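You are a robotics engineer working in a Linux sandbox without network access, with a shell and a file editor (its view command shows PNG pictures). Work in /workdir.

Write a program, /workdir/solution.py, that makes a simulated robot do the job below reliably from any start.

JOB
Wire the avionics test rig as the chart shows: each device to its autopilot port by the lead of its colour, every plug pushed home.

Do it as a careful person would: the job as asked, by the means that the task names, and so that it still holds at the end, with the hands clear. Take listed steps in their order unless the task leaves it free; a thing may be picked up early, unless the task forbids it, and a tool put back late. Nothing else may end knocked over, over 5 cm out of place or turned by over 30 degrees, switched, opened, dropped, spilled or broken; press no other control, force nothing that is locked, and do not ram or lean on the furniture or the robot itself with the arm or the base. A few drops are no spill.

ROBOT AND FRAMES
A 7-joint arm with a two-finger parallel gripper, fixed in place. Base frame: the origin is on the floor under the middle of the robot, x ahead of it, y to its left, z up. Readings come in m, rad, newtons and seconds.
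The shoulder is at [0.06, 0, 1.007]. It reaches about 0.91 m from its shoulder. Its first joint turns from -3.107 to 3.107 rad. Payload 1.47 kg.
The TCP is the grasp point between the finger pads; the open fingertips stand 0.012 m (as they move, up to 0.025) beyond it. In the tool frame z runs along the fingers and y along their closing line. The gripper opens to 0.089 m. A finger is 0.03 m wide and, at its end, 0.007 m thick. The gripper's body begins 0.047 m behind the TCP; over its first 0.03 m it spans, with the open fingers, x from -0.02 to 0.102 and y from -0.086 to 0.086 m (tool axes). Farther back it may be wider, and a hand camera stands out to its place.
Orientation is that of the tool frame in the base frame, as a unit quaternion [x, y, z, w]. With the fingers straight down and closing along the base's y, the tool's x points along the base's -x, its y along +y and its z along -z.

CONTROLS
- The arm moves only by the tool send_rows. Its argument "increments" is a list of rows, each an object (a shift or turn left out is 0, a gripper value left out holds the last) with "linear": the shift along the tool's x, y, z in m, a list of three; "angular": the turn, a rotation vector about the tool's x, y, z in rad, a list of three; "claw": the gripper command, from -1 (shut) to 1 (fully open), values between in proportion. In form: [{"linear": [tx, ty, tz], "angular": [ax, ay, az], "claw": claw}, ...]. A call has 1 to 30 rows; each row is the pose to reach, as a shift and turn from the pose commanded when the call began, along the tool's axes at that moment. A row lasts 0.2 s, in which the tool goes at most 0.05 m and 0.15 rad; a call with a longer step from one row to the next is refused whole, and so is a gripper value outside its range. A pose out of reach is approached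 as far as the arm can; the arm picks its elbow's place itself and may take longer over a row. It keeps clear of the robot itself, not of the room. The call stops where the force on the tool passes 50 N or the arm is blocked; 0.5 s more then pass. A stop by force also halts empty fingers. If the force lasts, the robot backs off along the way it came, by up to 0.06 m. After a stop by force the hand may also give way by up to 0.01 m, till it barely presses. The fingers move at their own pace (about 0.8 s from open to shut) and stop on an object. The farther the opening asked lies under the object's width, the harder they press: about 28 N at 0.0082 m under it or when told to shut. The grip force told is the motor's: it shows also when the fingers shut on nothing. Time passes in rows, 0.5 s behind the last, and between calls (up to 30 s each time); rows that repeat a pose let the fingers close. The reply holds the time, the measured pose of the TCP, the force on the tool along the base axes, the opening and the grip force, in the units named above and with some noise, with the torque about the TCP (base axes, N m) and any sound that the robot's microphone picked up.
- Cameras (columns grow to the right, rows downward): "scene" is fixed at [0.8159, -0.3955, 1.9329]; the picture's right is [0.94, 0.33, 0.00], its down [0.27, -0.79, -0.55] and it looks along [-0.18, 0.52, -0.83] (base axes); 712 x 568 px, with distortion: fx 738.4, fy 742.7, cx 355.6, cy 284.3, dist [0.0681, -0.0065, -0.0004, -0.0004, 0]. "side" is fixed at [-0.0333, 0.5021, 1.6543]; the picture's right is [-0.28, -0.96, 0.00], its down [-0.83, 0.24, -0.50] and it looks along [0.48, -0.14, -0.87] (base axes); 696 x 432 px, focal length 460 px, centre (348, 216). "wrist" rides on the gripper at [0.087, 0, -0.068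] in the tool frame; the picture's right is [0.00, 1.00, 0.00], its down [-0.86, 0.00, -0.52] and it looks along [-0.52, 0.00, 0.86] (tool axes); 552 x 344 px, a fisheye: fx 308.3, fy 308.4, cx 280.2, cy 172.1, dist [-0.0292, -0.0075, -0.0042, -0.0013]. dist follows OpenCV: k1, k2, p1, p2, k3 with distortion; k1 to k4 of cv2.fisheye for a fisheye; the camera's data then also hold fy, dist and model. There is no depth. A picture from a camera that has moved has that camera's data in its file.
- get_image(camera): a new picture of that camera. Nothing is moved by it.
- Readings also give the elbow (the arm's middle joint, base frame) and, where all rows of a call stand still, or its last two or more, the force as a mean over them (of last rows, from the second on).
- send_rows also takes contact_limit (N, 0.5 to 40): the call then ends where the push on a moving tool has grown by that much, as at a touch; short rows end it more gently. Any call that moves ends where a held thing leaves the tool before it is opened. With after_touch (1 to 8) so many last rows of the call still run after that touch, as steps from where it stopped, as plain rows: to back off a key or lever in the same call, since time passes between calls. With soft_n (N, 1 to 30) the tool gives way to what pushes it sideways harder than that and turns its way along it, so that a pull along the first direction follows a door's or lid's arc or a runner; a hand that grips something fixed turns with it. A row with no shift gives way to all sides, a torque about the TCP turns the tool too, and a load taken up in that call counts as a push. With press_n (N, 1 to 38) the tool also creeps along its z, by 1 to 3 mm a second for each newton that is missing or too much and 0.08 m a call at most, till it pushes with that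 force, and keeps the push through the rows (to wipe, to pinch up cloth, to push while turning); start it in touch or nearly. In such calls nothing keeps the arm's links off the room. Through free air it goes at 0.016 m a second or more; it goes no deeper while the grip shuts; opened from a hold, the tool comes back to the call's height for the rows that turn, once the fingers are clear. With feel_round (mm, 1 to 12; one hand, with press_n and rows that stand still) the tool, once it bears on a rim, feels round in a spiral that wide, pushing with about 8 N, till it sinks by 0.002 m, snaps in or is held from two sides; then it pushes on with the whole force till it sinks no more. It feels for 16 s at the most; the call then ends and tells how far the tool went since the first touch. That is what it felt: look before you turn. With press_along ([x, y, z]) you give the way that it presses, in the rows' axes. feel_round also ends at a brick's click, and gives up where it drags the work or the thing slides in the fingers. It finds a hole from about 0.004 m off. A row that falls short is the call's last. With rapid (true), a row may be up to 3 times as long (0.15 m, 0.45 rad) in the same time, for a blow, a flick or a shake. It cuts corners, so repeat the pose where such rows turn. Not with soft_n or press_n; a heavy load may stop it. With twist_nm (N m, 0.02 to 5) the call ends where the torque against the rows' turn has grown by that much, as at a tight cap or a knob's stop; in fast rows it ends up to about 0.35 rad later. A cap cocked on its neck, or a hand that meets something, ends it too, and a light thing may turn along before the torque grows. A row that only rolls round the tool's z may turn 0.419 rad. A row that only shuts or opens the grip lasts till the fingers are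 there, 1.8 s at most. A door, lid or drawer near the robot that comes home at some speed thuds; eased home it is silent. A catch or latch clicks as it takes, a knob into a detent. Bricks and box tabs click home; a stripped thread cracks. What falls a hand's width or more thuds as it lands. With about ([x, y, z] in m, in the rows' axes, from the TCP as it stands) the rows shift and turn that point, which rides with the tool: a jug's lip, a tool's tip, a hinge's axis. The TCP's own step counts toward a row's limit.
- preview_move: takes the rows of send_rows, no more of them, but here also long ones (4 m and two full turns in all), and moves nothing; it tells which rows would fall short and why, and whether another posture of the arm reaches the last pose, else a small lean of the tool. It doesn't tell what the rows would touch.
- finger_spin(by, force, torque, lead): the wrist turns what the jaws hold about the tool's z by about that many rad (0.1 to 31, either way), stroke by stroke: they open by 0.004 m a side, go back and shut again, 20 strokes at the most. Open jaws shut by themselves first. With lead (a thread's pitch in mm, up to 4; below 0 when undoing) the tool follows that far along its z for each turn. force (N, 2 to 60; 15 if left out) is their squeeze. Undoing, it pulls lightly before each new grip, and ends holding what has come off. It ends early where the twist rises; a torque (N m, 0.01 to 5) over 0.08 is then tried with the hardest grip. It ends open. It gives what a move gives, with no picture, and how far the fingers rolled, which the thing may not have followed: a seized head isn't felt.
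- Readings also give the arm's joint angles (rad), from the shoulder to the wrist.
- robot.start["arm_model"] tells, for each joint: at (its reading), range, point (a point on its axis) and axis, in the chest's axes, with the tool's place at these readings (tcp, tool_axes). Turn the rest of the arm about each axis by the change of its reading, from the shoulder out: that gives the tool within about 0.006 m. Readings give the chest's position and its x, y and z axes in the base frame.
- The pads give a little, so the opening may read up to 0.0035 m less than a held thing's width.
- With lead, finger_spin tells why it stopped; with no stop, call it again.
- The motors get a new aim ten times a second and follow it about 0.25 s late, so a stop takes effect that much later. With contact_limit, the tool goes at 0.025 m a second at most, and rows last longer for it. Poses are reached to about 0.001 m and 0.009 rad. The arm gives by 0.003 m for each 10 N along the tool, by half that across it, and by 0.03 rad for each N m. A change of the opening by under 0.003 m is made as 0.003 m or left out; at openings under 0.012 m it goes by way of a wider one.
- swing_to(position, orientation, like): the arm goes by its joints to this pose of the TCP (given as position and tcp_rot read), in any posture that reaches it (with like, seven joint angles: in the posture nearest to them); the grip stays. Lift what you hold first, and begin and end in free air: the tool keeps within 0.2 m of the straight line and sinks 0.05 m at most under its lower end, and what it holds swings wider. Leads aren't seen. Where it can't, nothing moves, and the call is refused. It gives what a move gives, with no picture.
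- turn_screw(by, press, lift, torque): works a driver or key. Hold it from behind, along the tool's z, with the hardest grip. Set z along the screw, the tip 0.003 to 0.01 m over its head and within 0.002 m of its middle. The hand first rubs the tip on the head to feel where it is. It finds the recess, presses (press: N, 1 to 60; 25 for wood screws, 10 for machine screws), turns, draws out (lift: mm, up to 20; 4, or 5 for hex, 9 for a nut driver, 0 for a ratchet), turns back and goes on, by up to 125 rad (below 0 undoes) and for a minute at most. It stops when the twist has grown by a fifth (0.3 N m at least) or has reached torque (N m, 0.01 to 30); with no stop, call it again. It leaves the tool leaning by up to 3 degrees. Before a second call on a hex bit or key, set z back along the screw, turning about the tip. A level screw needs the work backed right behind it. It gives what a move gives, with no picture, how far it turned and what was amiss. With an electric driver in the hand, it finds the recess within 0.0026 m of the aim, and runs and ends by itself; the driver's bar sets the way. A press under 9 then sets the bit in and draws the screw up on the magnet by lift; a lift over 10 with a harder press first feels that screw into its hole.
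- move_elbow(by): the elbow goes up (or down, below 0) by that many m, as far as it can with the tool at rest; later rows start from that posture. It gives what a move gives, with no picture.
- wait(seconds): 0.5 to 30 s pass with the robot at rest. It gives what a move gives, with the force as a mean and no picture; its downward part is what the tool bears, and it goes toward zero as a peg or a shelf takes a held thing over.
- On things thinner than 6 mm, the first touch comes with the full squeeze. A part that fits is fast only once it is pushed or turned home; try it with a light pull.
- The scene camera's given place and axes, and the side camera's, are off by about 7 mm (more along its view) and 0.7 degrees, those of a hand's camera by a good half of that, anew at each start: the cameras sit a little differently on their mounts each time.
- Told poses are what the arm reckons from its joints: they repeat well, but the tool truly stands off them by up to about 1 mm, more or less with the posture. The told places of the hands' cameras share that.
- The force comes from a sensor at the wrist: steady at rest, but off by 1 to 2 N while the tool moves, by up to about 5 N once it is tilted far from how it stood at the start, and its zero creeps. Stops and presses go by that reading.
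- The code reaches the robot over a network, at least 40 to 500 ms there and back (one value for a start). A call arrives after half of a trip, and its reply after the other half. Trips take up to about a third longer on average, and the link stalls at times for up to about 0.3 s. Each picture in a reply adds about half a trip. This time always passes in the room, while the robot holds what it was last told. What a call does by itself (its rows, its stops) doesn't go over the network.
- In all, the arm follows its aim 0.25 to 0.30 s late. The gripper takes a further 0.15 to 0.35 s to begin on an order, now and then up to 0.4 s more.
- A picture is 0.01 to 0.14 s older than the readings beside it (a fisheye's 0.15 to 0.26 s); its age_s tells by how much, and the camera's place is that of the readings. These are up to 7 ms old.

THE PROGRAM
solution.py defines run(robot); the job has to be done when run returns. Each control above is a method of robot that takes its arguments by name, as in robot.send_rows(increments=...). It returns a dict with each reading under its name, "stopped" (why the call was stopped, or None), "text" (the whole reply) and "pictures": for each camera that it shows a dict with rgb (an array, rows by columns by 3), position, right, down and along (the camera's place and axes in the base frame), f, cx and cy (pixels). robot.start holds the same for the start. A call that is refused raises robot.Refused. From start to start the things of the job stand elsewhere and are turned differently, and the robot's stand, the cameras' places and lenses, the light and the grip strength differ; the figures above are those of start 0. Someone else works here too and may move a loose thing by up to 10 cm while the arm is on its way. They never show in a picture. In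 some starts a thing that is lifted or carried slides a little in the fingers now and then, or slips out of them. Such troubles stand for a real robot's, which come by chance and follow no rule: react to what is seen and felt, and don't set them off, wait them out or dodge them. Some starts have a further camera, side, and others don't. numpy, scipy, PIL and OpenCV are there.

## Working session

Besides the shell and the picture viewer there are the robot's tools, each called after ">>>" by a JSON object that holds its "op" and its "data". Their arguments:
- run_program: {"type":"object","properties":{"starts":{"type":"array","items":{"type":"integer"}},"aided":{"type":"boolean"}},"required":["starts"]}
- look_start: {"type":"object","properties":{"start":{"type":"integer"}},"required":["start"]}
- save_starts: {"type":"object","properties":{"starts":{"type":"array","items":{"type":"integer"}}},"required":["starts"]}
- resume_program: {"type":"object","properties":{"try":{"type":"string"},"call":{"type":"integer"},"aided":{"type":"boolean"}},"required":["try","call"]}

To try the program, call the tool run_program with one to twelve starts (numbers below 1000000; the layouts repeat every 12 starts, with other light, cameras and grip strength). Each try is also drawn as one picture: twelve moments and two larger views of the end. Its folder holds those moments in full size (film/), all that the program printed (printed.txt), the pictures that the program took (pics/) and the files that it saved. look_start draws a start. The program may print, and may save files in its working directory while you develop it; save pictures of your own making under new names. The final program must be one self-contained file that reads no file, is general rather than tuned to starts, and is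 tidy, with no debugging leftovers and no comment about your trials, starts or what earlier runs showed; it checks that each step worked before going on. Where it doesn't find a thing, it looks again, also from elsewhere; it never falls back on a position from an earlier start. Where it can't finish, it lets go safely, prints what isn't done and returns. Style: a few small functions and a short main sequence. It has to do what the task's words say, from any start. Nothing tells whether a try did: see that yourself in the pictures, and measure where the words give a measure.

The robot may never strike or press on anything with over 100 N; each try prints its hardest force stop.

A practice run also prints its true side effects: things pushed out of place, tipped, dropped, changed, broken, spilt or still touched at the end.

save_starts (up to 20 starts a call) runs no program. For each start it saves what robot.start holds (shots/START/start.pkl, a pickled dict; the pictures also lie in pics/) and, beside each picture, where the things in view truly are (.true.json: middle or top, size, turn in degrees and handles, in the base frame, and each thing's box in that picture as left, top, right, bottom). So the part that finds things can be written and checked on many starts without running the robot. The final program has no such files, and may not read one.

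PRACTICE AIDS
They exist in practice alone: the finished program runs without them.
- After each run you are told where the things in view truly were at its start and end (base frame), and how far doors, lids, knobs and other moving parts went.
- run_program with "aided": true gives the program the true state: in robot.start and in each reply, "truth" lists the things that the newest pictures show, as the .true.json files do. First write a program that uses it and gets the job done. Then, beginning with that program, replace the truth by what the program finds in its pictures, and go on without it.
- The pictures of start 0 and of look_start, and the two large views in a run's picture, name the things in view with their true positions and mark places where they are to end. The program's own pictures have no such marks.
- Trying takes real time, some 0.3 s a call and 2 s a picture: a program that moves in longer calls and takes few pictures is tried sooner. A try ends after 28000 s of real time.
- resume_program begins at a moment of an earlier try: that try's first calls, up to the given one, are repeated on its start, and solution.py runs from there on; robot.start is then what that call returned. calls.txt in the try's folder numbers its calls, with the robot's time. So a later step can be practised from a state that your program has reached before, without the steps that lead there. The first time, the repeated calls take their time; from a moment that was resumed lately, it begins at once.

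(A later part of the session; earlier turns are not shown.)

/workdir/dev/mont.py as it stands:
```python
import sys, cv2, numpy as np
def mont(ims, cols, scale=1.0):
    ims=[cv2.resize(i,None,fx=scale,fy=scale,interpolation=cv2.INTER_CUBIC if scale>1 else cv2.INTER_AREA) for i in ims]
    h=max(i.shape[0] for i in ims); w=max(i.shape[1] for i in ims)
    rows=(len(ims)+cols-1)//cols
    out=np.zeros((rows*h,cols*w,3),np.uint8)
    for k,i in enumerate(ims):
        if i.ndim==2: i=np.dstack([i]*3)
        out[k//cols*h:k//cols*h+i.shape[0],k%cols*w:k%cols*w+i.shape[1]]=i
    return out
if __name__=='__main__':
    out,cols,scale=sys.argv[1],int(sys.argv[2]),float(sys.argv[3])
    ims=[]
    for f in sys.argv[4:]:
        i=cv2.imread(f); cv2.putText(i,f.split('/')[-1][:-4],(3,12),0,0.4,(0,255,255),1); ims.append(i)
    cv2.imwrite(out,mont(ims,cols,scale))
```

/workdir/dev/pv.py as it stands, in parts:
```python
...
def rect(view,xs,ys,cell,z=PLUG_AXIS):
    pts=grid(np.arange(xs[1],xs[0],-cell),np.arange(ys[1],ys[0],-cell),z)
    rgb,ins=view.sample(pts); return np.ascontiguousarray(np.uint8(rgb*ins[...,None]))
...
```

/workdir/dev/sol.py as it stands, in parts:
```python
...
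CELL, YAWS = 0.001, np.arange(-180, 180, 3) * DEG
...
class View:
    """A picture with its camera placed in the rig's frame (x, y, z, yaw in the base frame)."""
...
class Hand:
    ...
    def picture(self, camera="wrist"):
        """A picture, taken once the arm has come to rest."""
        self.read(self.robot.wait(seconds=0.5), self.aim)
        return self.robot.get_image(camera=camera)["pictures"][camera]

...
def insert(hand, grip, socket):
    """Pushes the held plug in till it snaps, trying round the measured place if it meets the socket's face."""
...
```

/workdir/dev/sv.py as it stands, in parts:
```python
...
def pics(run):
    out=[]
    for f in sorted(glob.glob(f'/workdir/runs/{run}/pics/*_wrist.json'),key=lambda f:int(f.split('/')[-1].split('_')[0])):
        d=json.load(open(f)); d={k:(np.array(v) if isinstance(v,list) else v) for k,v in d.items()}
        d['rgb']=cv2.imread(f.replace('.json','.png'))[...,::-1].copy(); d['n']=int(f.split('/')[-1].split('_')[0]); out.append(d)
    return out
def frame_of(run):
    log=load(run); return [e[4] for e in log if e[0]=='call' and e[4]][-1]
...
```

View /workdir/tmp/a.png

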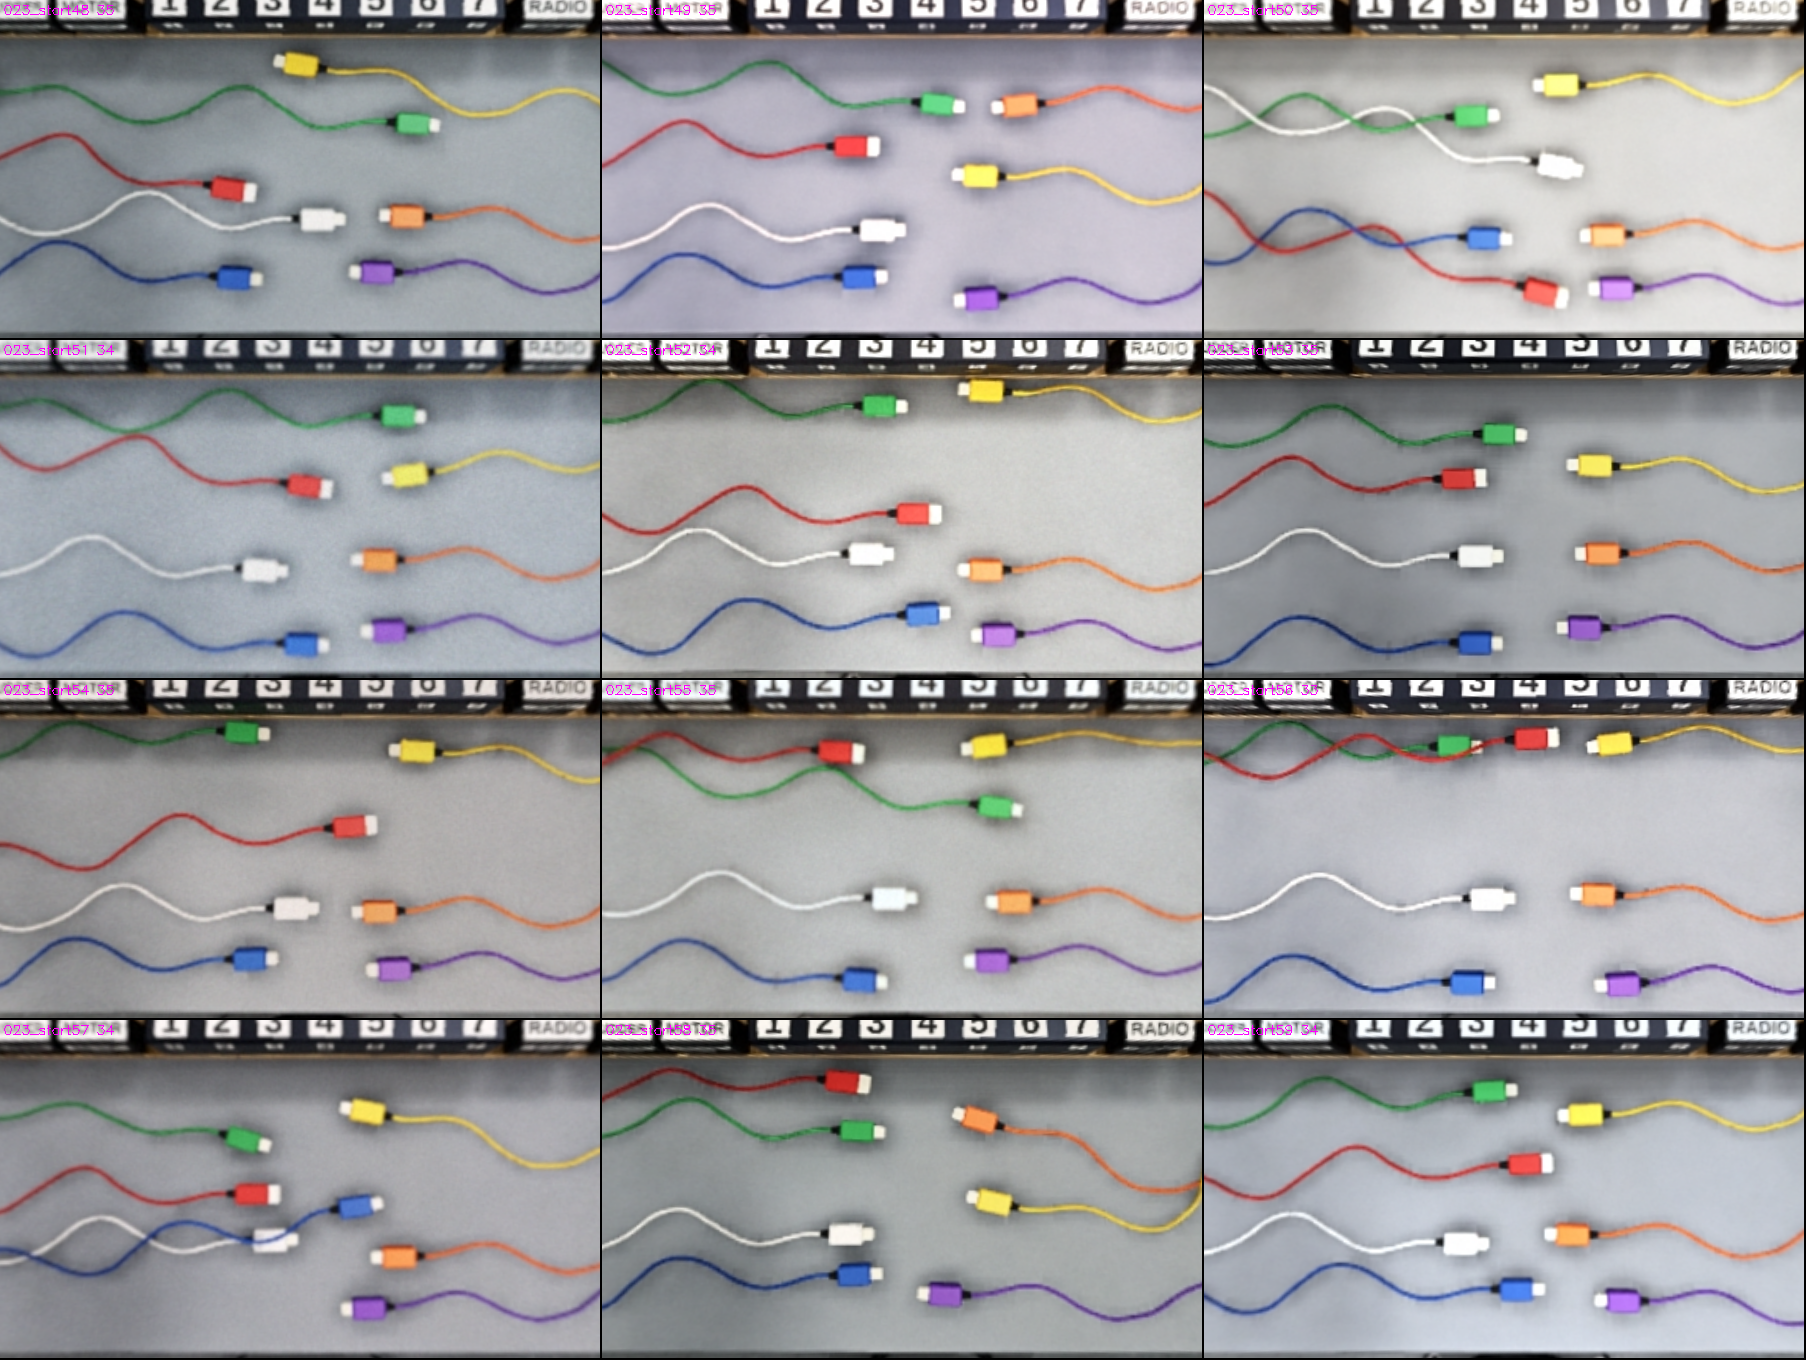

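```bash
cd /workdir; cat dev/x_roll.py; cat dev/x_go.py; python dev/pv.py tmp/a.png 3 023_start57:416:r 023_start57:516:r 023_start57:686:r 023_start57:1038:r 023_start50:133:r 023_start50:184:r 023_start50:469:r 023_start50:707:r 023_start50:831:r
```

```text
def upend(hand, plug, side):
    yaw = wrap(2 * (plug.yaw + np.pi / 2)) / 2
    def at(z, tilt, dx=0):
        t = tilt * DEG
        return np.r_[np.array([plug.x + dx, plug.y, z + hand.floor]) - 0.025 * (np.sin(t) * heading(yaw) - (0, 0, np.cos(t))), yaw, t]
    hand.swing(*at(0.1, -20))
    hand.go(at(0.07, -25), opening=0.036, rest=4); hand.go(at(0.03, -25)); hand.go(at(0.0105, -25), step=0.005, contact_limit=3)
    print(' ends', hand.jaws(0))
    hand.go(at(0.04, -25), at(0.04, 45), step=0.01)
    print(hand.go(at(0.006, 45), step=0.003, contact_limit=3), hand.pose)
    hand.jaws(0.06)
    hand.go(hand.pose + 0.06 * UP, at(0.1, 0), step=0.02); hand.jaws(FULL_OPENING)
    return np.sign(heading(yaw) @ heading(plug.yaw + np.pi / 2))

def probe(hand, plug, socket):
    plug, _ = inspect(hand, plug, set())
    try: return plug, take(hand, plug, grasp_pose(hand, plug, GRASPS[0], socket, 6))
    except Failed as e: print(' ', e, hand.opening)
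    let_go(hand); hand.jaws(FULL_OPENING)
    return plug, None

def run(robot):
    hand = restore(robot)
    for colour, y0, socket, way, s0 in (("orange", -0.06, "AILERON", 1, -1), ("purple", -0.03, "RUDDER", -1, -1)):
        table, _ = survey(hand)
        plug = min((p for p in table.plugs if p.colour == colour), key=lambda p: abs(p.y - y0))
        plug, _ = inspect(hand, plug, set()); print(plug)
        s = upend(hand, plug, s0)
        plug, grip = probe(hand, plug, socket)
        for v in (9, 7, 11):
            if grip: break
            plug, _ = inspect(hand, plug, set())
            plug = slide(hand, plug, Way(0, v * way, 0, 18 * way)); print(' rolled', v, way, s)
            plug, grip = probe(hand, plug, socket)
        try:
            if grip:
                carry(hand, grip, socket, plan_pull(hand, grip, socket, None, table), 5); insert(hand, grip, socket); print('inserted')
        except Failed as e: print(e); set_down(hand, grip, table)
        let_go(hand)
def run(robot):
    hand = restore(robot)
    setbacks = {colour: [] for colour in CHART}
    print(repeat(7, advance, hand, setbacks))
```

View /workdir/tmp/a.png

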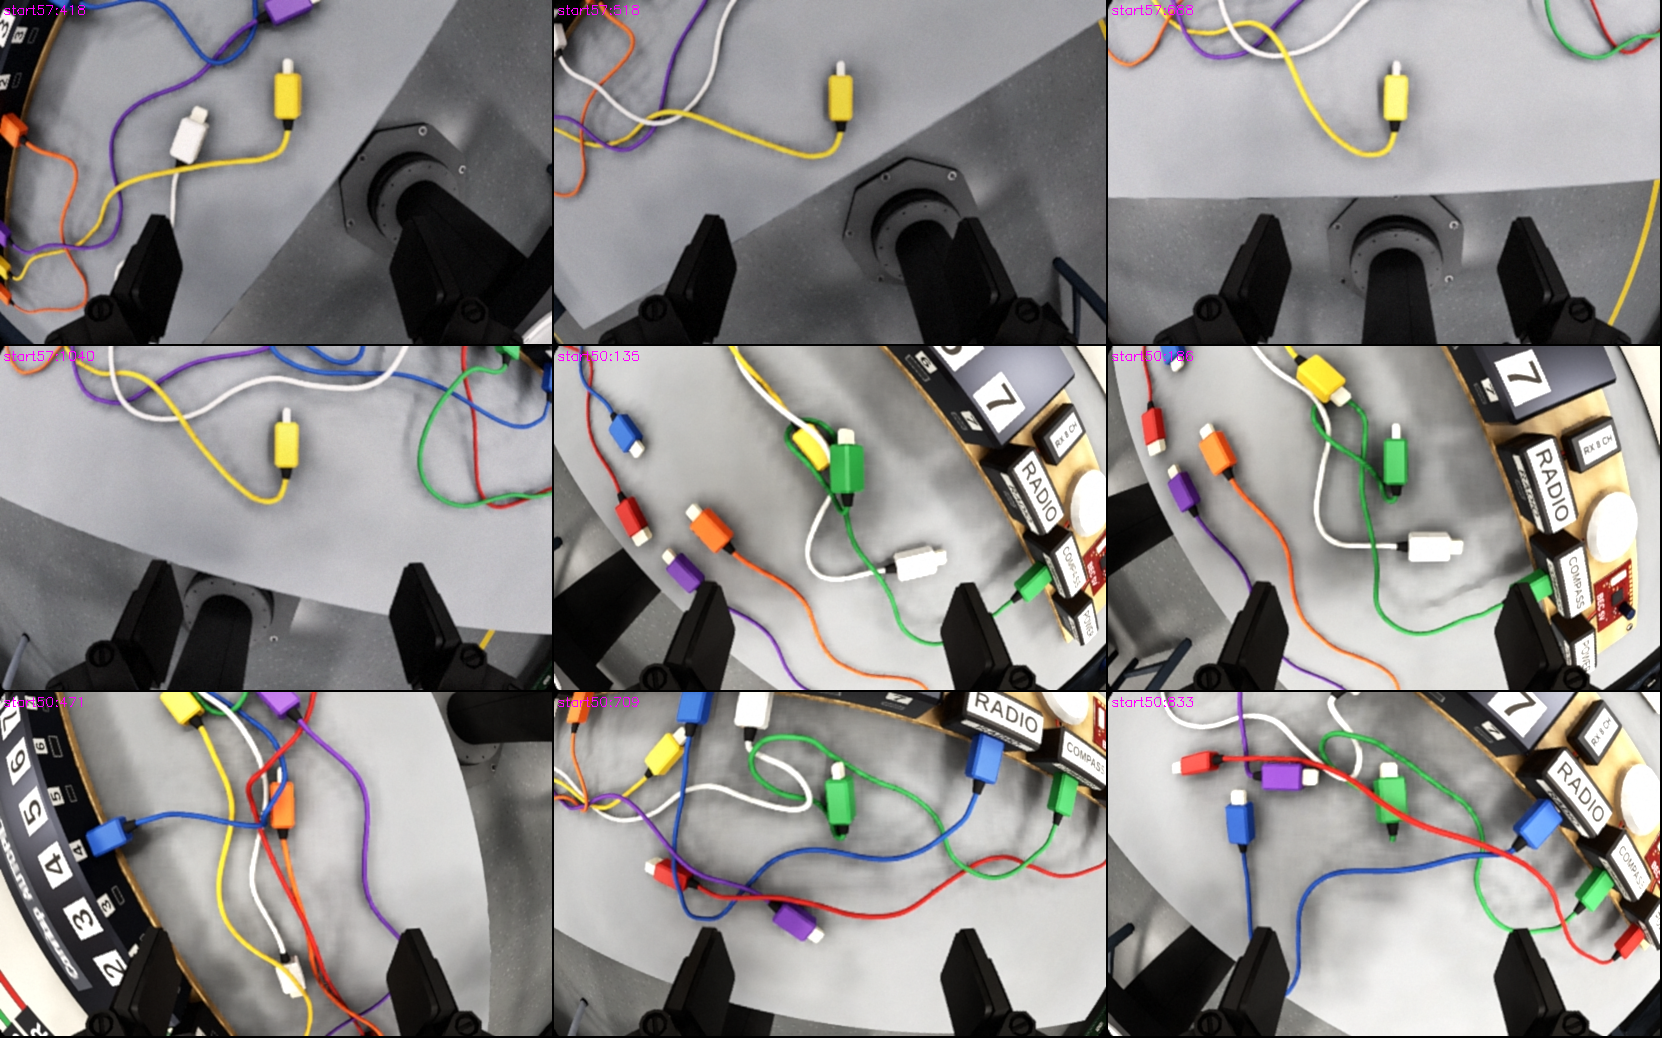

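```bash
cd /workdir; python dev/brief.py 012_start14 013_start26 012_start21 | cut -c1-330; python dev/brief.py 022_start38 | head -12 | cut -c1-330; python dev/sv.py tmp/a.png 3 013_start26 0 12;  python dev/sv.py tmp/b.png 3 012_start21 0 12
```

```text
=== 012_start14 [0.7079 -0.0346 0.7286 0.0002] [0.0004 -0.0048 0.0017 0.0001 0.0022 0.0018] floor 0.5 z 729.1
34 52s ELEVATOR y(-38,-26,93°,1.39) c29 E0 w26.0 down y(-59,-28,93°,1.40) c0 S0 w16.1 pull-65,275 h-1.3,0.6,0.1 p-0 [snap x-20]
65 118s COMPASS g(-63,47,-87°,1.47) c0 S0 w16.1 pull-125,-230 h-0.8,0.1,1.2 p-1 [snap x-20] P38
85 167s 7 g(-111,99,108°,1.49) c5 S0 w16.1 pull-111,-108 h-3.1,0.5,0.1 p0 [snap x-18]
104 210s 3 y(-60,-56,-81°,1.31) c41 S-6 !take:right in the fingers w18.3@111
=== 013_start26 !fit_rig:not where they were w88.8@5 !measure_rig:not where they were w88.8@5 !fit_rig:not where they were w88.8@11 !measure_rig:not where they were w88.8@11 !fit_rig:not where they were w88.8@17 !measure_rig:not where they were w88.8@17
=== 012_start21 [0.7105 -0.0363 0.7298 -0.0007] [-0.0068 -0.0015 0.0056 -0.0010 -0.0002 -0.0005] floor -0.2 z 729.6
46 77s ELEVATOR y(-44,-35,78°,1.40) c0 S0 w15.9 pull-55,365 h3.0,-0.8,0.7 p0 [snap x-24]
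71 141s COMPASS g(-66,65,-105°,1.47) c0 S0 w15.9 pull-95,-350 h-0.6,-1.0,0.5 p-0 [snap x-20]
96 209s 7 g(-60,20,78°,1.49) c27 E-6 w26.1 down g(-57,53,84°,1.46) c0 S0 w15.9 pull-80,-108 h0.8,-0.7,2.3 p-11 [snap x-26]
132 284s POWER r(-109,59,-93°,1.45) c9 S0 w15.9 pull-165,-305 h0.7,-1.2,0.4 p-0 [snap x-22]
151 340s 3 y(-86,4,-63°,1.39) c0 S0 w15.9 pull-86,36 h0.0,-1.0,0.3 p-0 [snap x-22]
169 375s RADIO b(-104,-57,-36°,1.46) c0 S0 w15.9 pull-95,-255 h-0.4,-0.9,0.3 p-0 [snap x-21]
187 420s 6 r(-136,-20,81°,1.47) c29 E-9 w26.1 down r(-111,-24,78°,1.47) c0 S0 w16.5 pull-111,-72 h1.6,-0.8,1.5 p-6 [snap x-23] P38
218 485s 4 b(-174,78,90°,1.48) c2 S0 w15.9 pull-174,0 h1.4,-0.9,0.1 p0 [snap x-23]
236 526s AILERON o(-142,-59,75°,1.35) c10 S0 w15.9 pull-175,330 !carry:orange lead is caught w16.5@244 down
=== 022_start38 [0.7094 -0.0337 0.7277 0.0013] [-0.0001 0.0011 0.0031 -0.0027 -0.0047 -0.0058] floor 1.1 z 728.8
35 64s ELEVATOR y(-38,-26,93°,1.43) SL(0,18) y(-55,-25,90°,1.43) G0 w16.1 pull-55,275 h-0.2,0.4,-0.2 p0 [snap x-22]
64 140s COMPASS g(-63,46,-87°,1.49) G0 w16.1 pull-125,-260 h0.2,0.1,0.1 p-0 [snap x-22]
83 195s 7 g(-83,101,96°,1.52) G0 w16.1 pull-80,-108 h-1.0,0.4,-0.2 p0 [snap x-21]
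101 237s MOTOR w(-31,7,78°,1.50) SL(9,16) w(-43,16,84°,1.53) G0 w16.1 pull-45,345 h0.5,0.0,-0.1 p0 [snap x-23]
129 310s 3 y(-53,-42,-66°,1.24) SL(-45,0) STOP(stopped in row 11: the fo) y(-63,-42,-78°,1.40) SL(23,-39) y(-82,-48,-90°,1.35) SL(-39,-23) y(-79,-48,-84°,1.40) SL(16,9) !pick_up:plug is hemmed in w88.9@165
170 391s 3 y(-65,-52,-81°,1.37) SL(39,-23) y(-76,-58,-87°,1.38) SL(-18,0) y(-76,-53,-96°,1.39) SL(-23,-39) y(-81,-53,-90°,1.39) SL(-22,39) !pick_up:plug is hemmed in w88.9@206
211 484s 5 w(-90,-63,-135°,1.52) SL(18,0) w(-101,-76,-132°,1.50) G0 w16.1 pull-80,-36 h-0.3,-0.0,-0.1 p-0 [snap x-22]
238 548s AILERON o(-158,-62,90°,1.42) G0 w16.1 pull-45,330 h0.4,0.2,-0.1 p0 [snap x-23]
257 604s 1 o(-99,23,-81°,1.42) G0 w16.1 pull-80,108 h0.1,0.3,-0.0 p-0 [snap x-22]
275 642s RADIO b(-160,36,-90°,1.46) G0 w16.1 pull-175,-165 h0.8,0.2,0.3 p-1 [snap x-22]
294 694s 4 b(-169,140,111°,1.49) G0 w16.1 pull-80,0 h-0.0,0.7,-0.2 p0 [snap x-22]Traceback (most recent call last):
  File "/workdir/dev/sv.py", line 22, in <module>
    cv2.imwrite(sys.argv[1],np.vstack([np.hstack(ims[i:i+cols]) for i in range(0,len(ims),cols)])[...,::-1])
                            ~~~~~~~~~^^^^^^^^^^^^^^^^^^^^^^^^^^^^^^^^^^^^^^^^^^^^^^^^^^^^^^^^^^^^
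    return _nx.concatenate(arrs, 0, dtype=dtype, casting=casting)
           ~~~~~~~~~~~~~~~^^^^^^^^^^^^^^^^^^^^^^^^^^^^^^^^^^^^^^^
ValueError: need at least one array to concatenate
```

View /workdir/tmp/a.png

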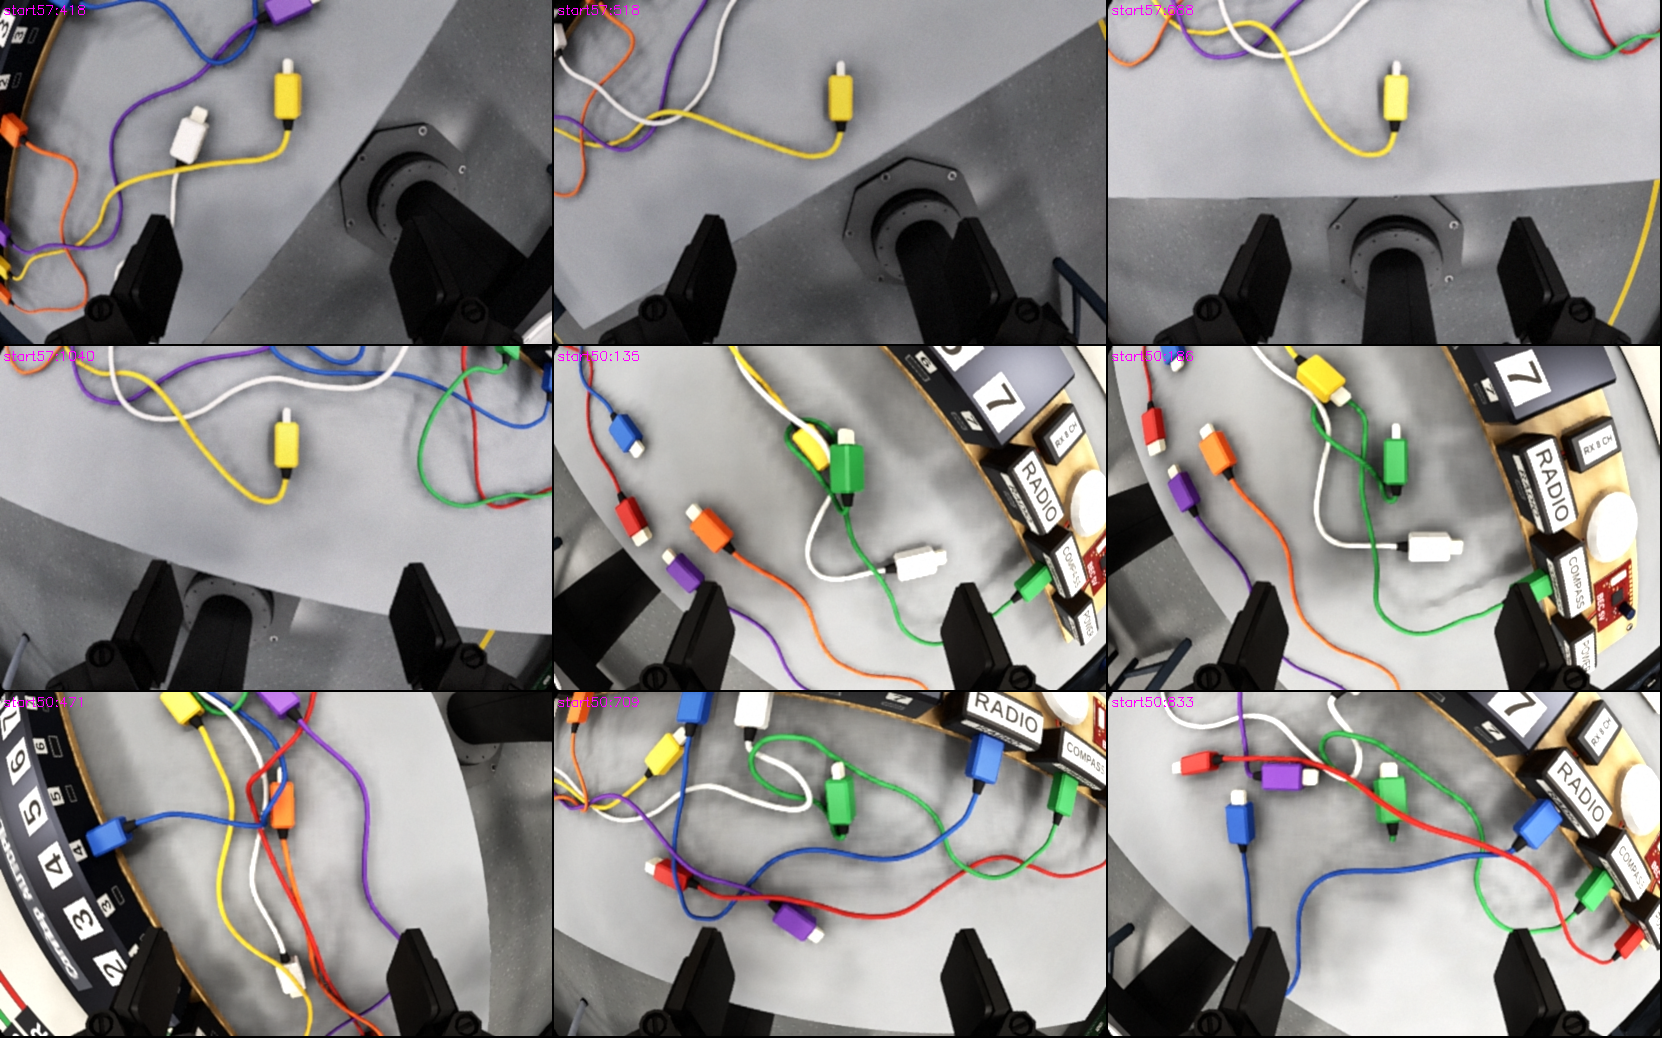

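```bash
cd /workdir; cat > dev/wide.py <<'E'
"""wide.py OUT CELL RUN:IDX ...: whole-table survey picture"""
import sys; sys.path.insert(0,'/workdir/dev')
from sv import *
ims=[]
for a in sys.argv[3:]:
    run,i=a.split(':'); fr,mo=frame_of(run); vs=[View(p,fr,mo) for p in pics(run)]
    vs=[v for v in vs if v.place[2]>0.3 and abs(v.place[1])<0.03 and v.picture['n']>20]
    v=vs[int(i)]
    im=rect(v,(-0.24,0.03),(-0.46,0.46),float(sys.argv[2])); cv2.putText(im,'%s %d'%(run,v.picture['n']),(3,14),0,0.45,(255,0,255),1); ims.append(im)
cv2.imwrite(sys.argv[1],np.vstack(ims)[...,::-1])
E
python dev/wide.py tmp/a.png 0.0006 023_start50:0 022_start38:2 022_start38:3 023_start57:0
```

```text
(no output)
```

View /workdir/tmp/a.png

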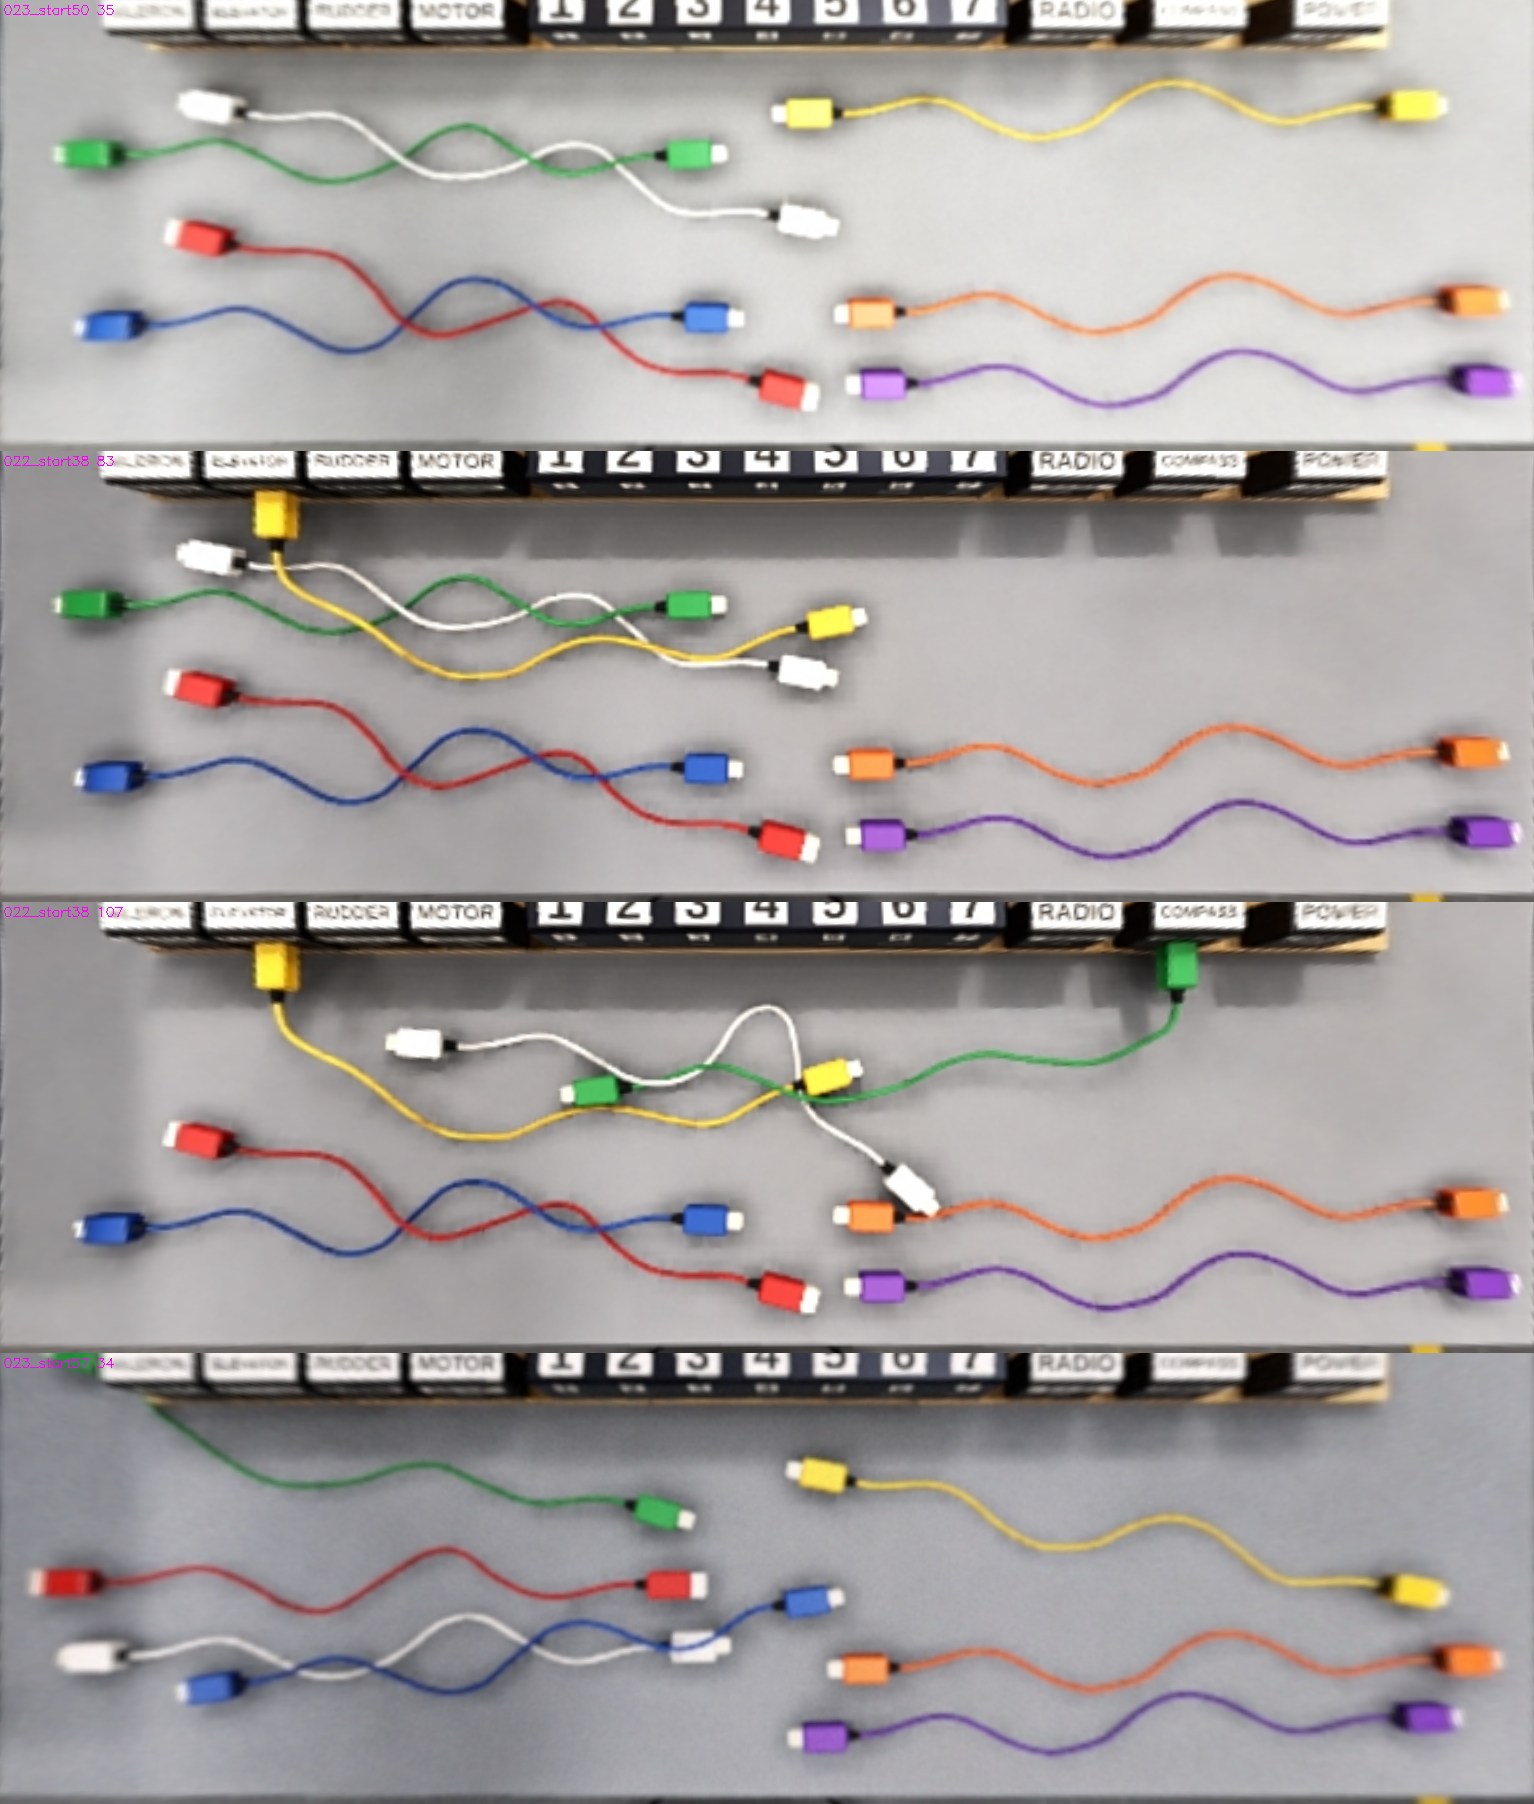

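```bash
cd /workdir; cat > dev/cross.py <<'E'
import sys; sys.path.insert(0,'/workdir/dev')
from sv import *
def first(run,i=0):
    fr,mo=frame_of(run); vs=[View(p,fr,mo) for p in pics(run)]
    return [v for v in vs if v.place[2]>0.3 and abs(v.place[1])<0.03 and v.picture['n']>20][i]
if __name__=='__main__':
    rows=[]
    for run,xs,ys in [(r,(-0.2,-0.03),(0.06,0.25)) for r in ('012_start14','022_start38','023_start50','010_start2')]+[(r,(-0.17,0),(0.06,0.25)) for r in ('023_start55','023_start56','023_start57','022_start44')]:
        try: rows.append(rect(first(run),xs,ys,0.0005))
        except Exception as e: print(run,e)
    rows=[r[:340,:380] for r in rows]
    while len(rows)%4: rows.append(rows[0]*0)
    cv2.imwrite('tmp/a.png',np.vstack([np.hstack(rows[i:i+4]) for i in range(0,len(rows),4)])[...,::-1])
E
python dev/cross.py
```

```text
010_start2 list index out of range
```

View /workdir/tmp/a.png

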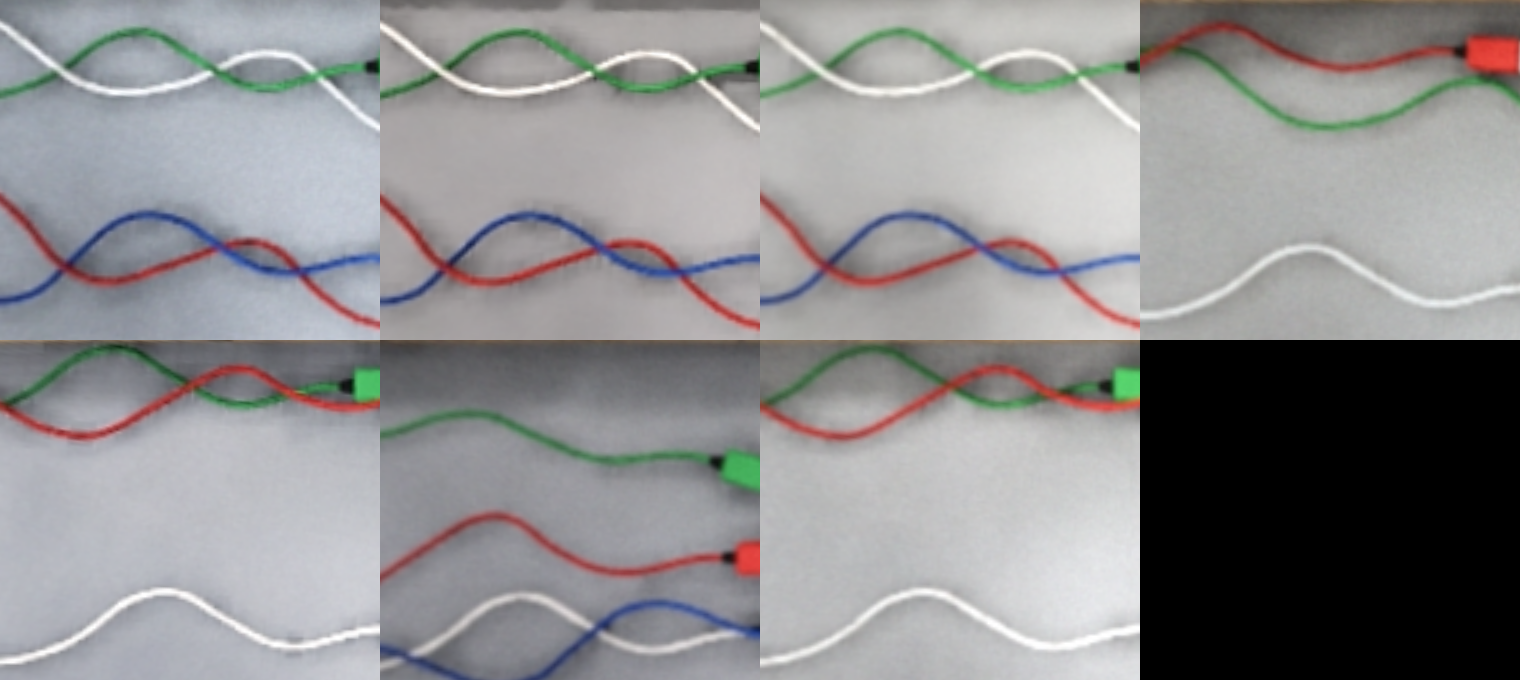

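```bash
cd /workdir; cat > dev/t40.py <<'E'
import sys; sys.path.insert(0,'/workdir/dev')
from sv import *
rows=[]
for run in ('022_start38','023_start50'):
    fr,mo=frame_of(run); vs=[View(p,fr,mo) for p in pics(run) if p['n']<26]
    for v in vs:
        if v.place[2]<0.25 and v.place[1]>0.05 : rows.append(rect(v,(-0.2,-0.02),(0.05,0.27),0.0004,0.003)); print(run,v.picture['n'],v.place)
while len(rows)%3: rows.append(rows[0]*0)
cv2.imwrite('tmp/a.png',np.vstack([np.hstack(rows[i:i+3]) for i in range(0,len(rows),3)])[...,::-1])
E
python dev/t40.py
```

```text
022_start38 15 [0.00328563 0.21804161 0.20194305]
023_start50 15 [0.00885974 0.2209867  0.20269615]
```

View /workdir/tmp/a.png

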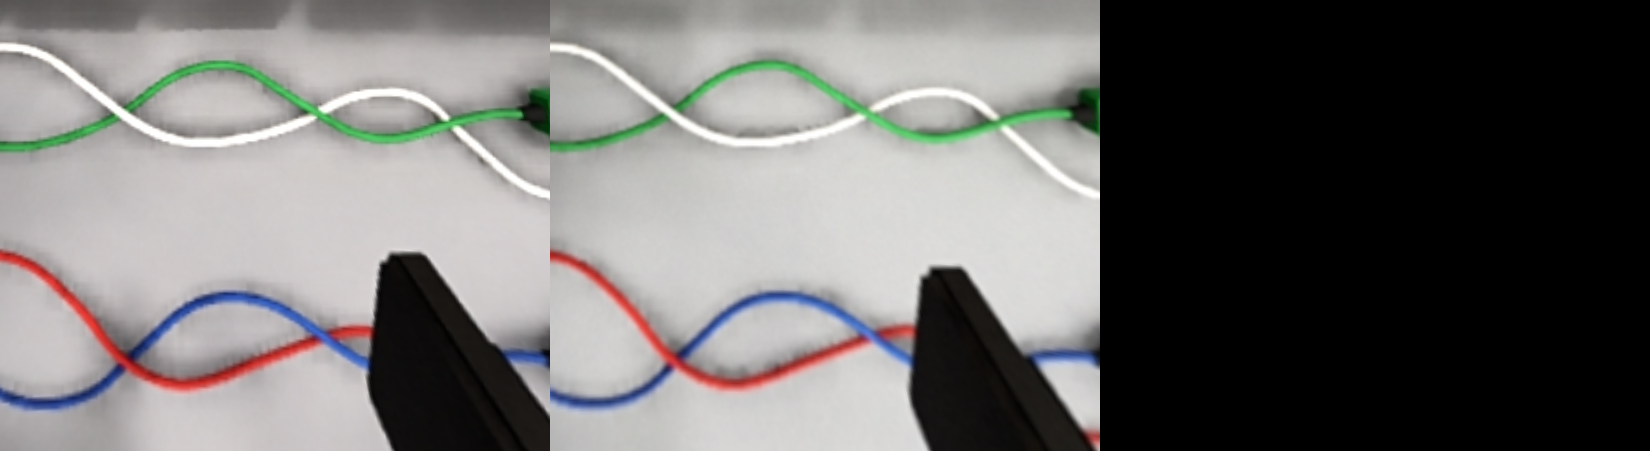

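```bash
cd /workdir; python dev/wide.py tmp/a.png 0.0007 023_start55:0 023_start56:0 023_start58:0 023_start51:0
```

```text
(no output)
```

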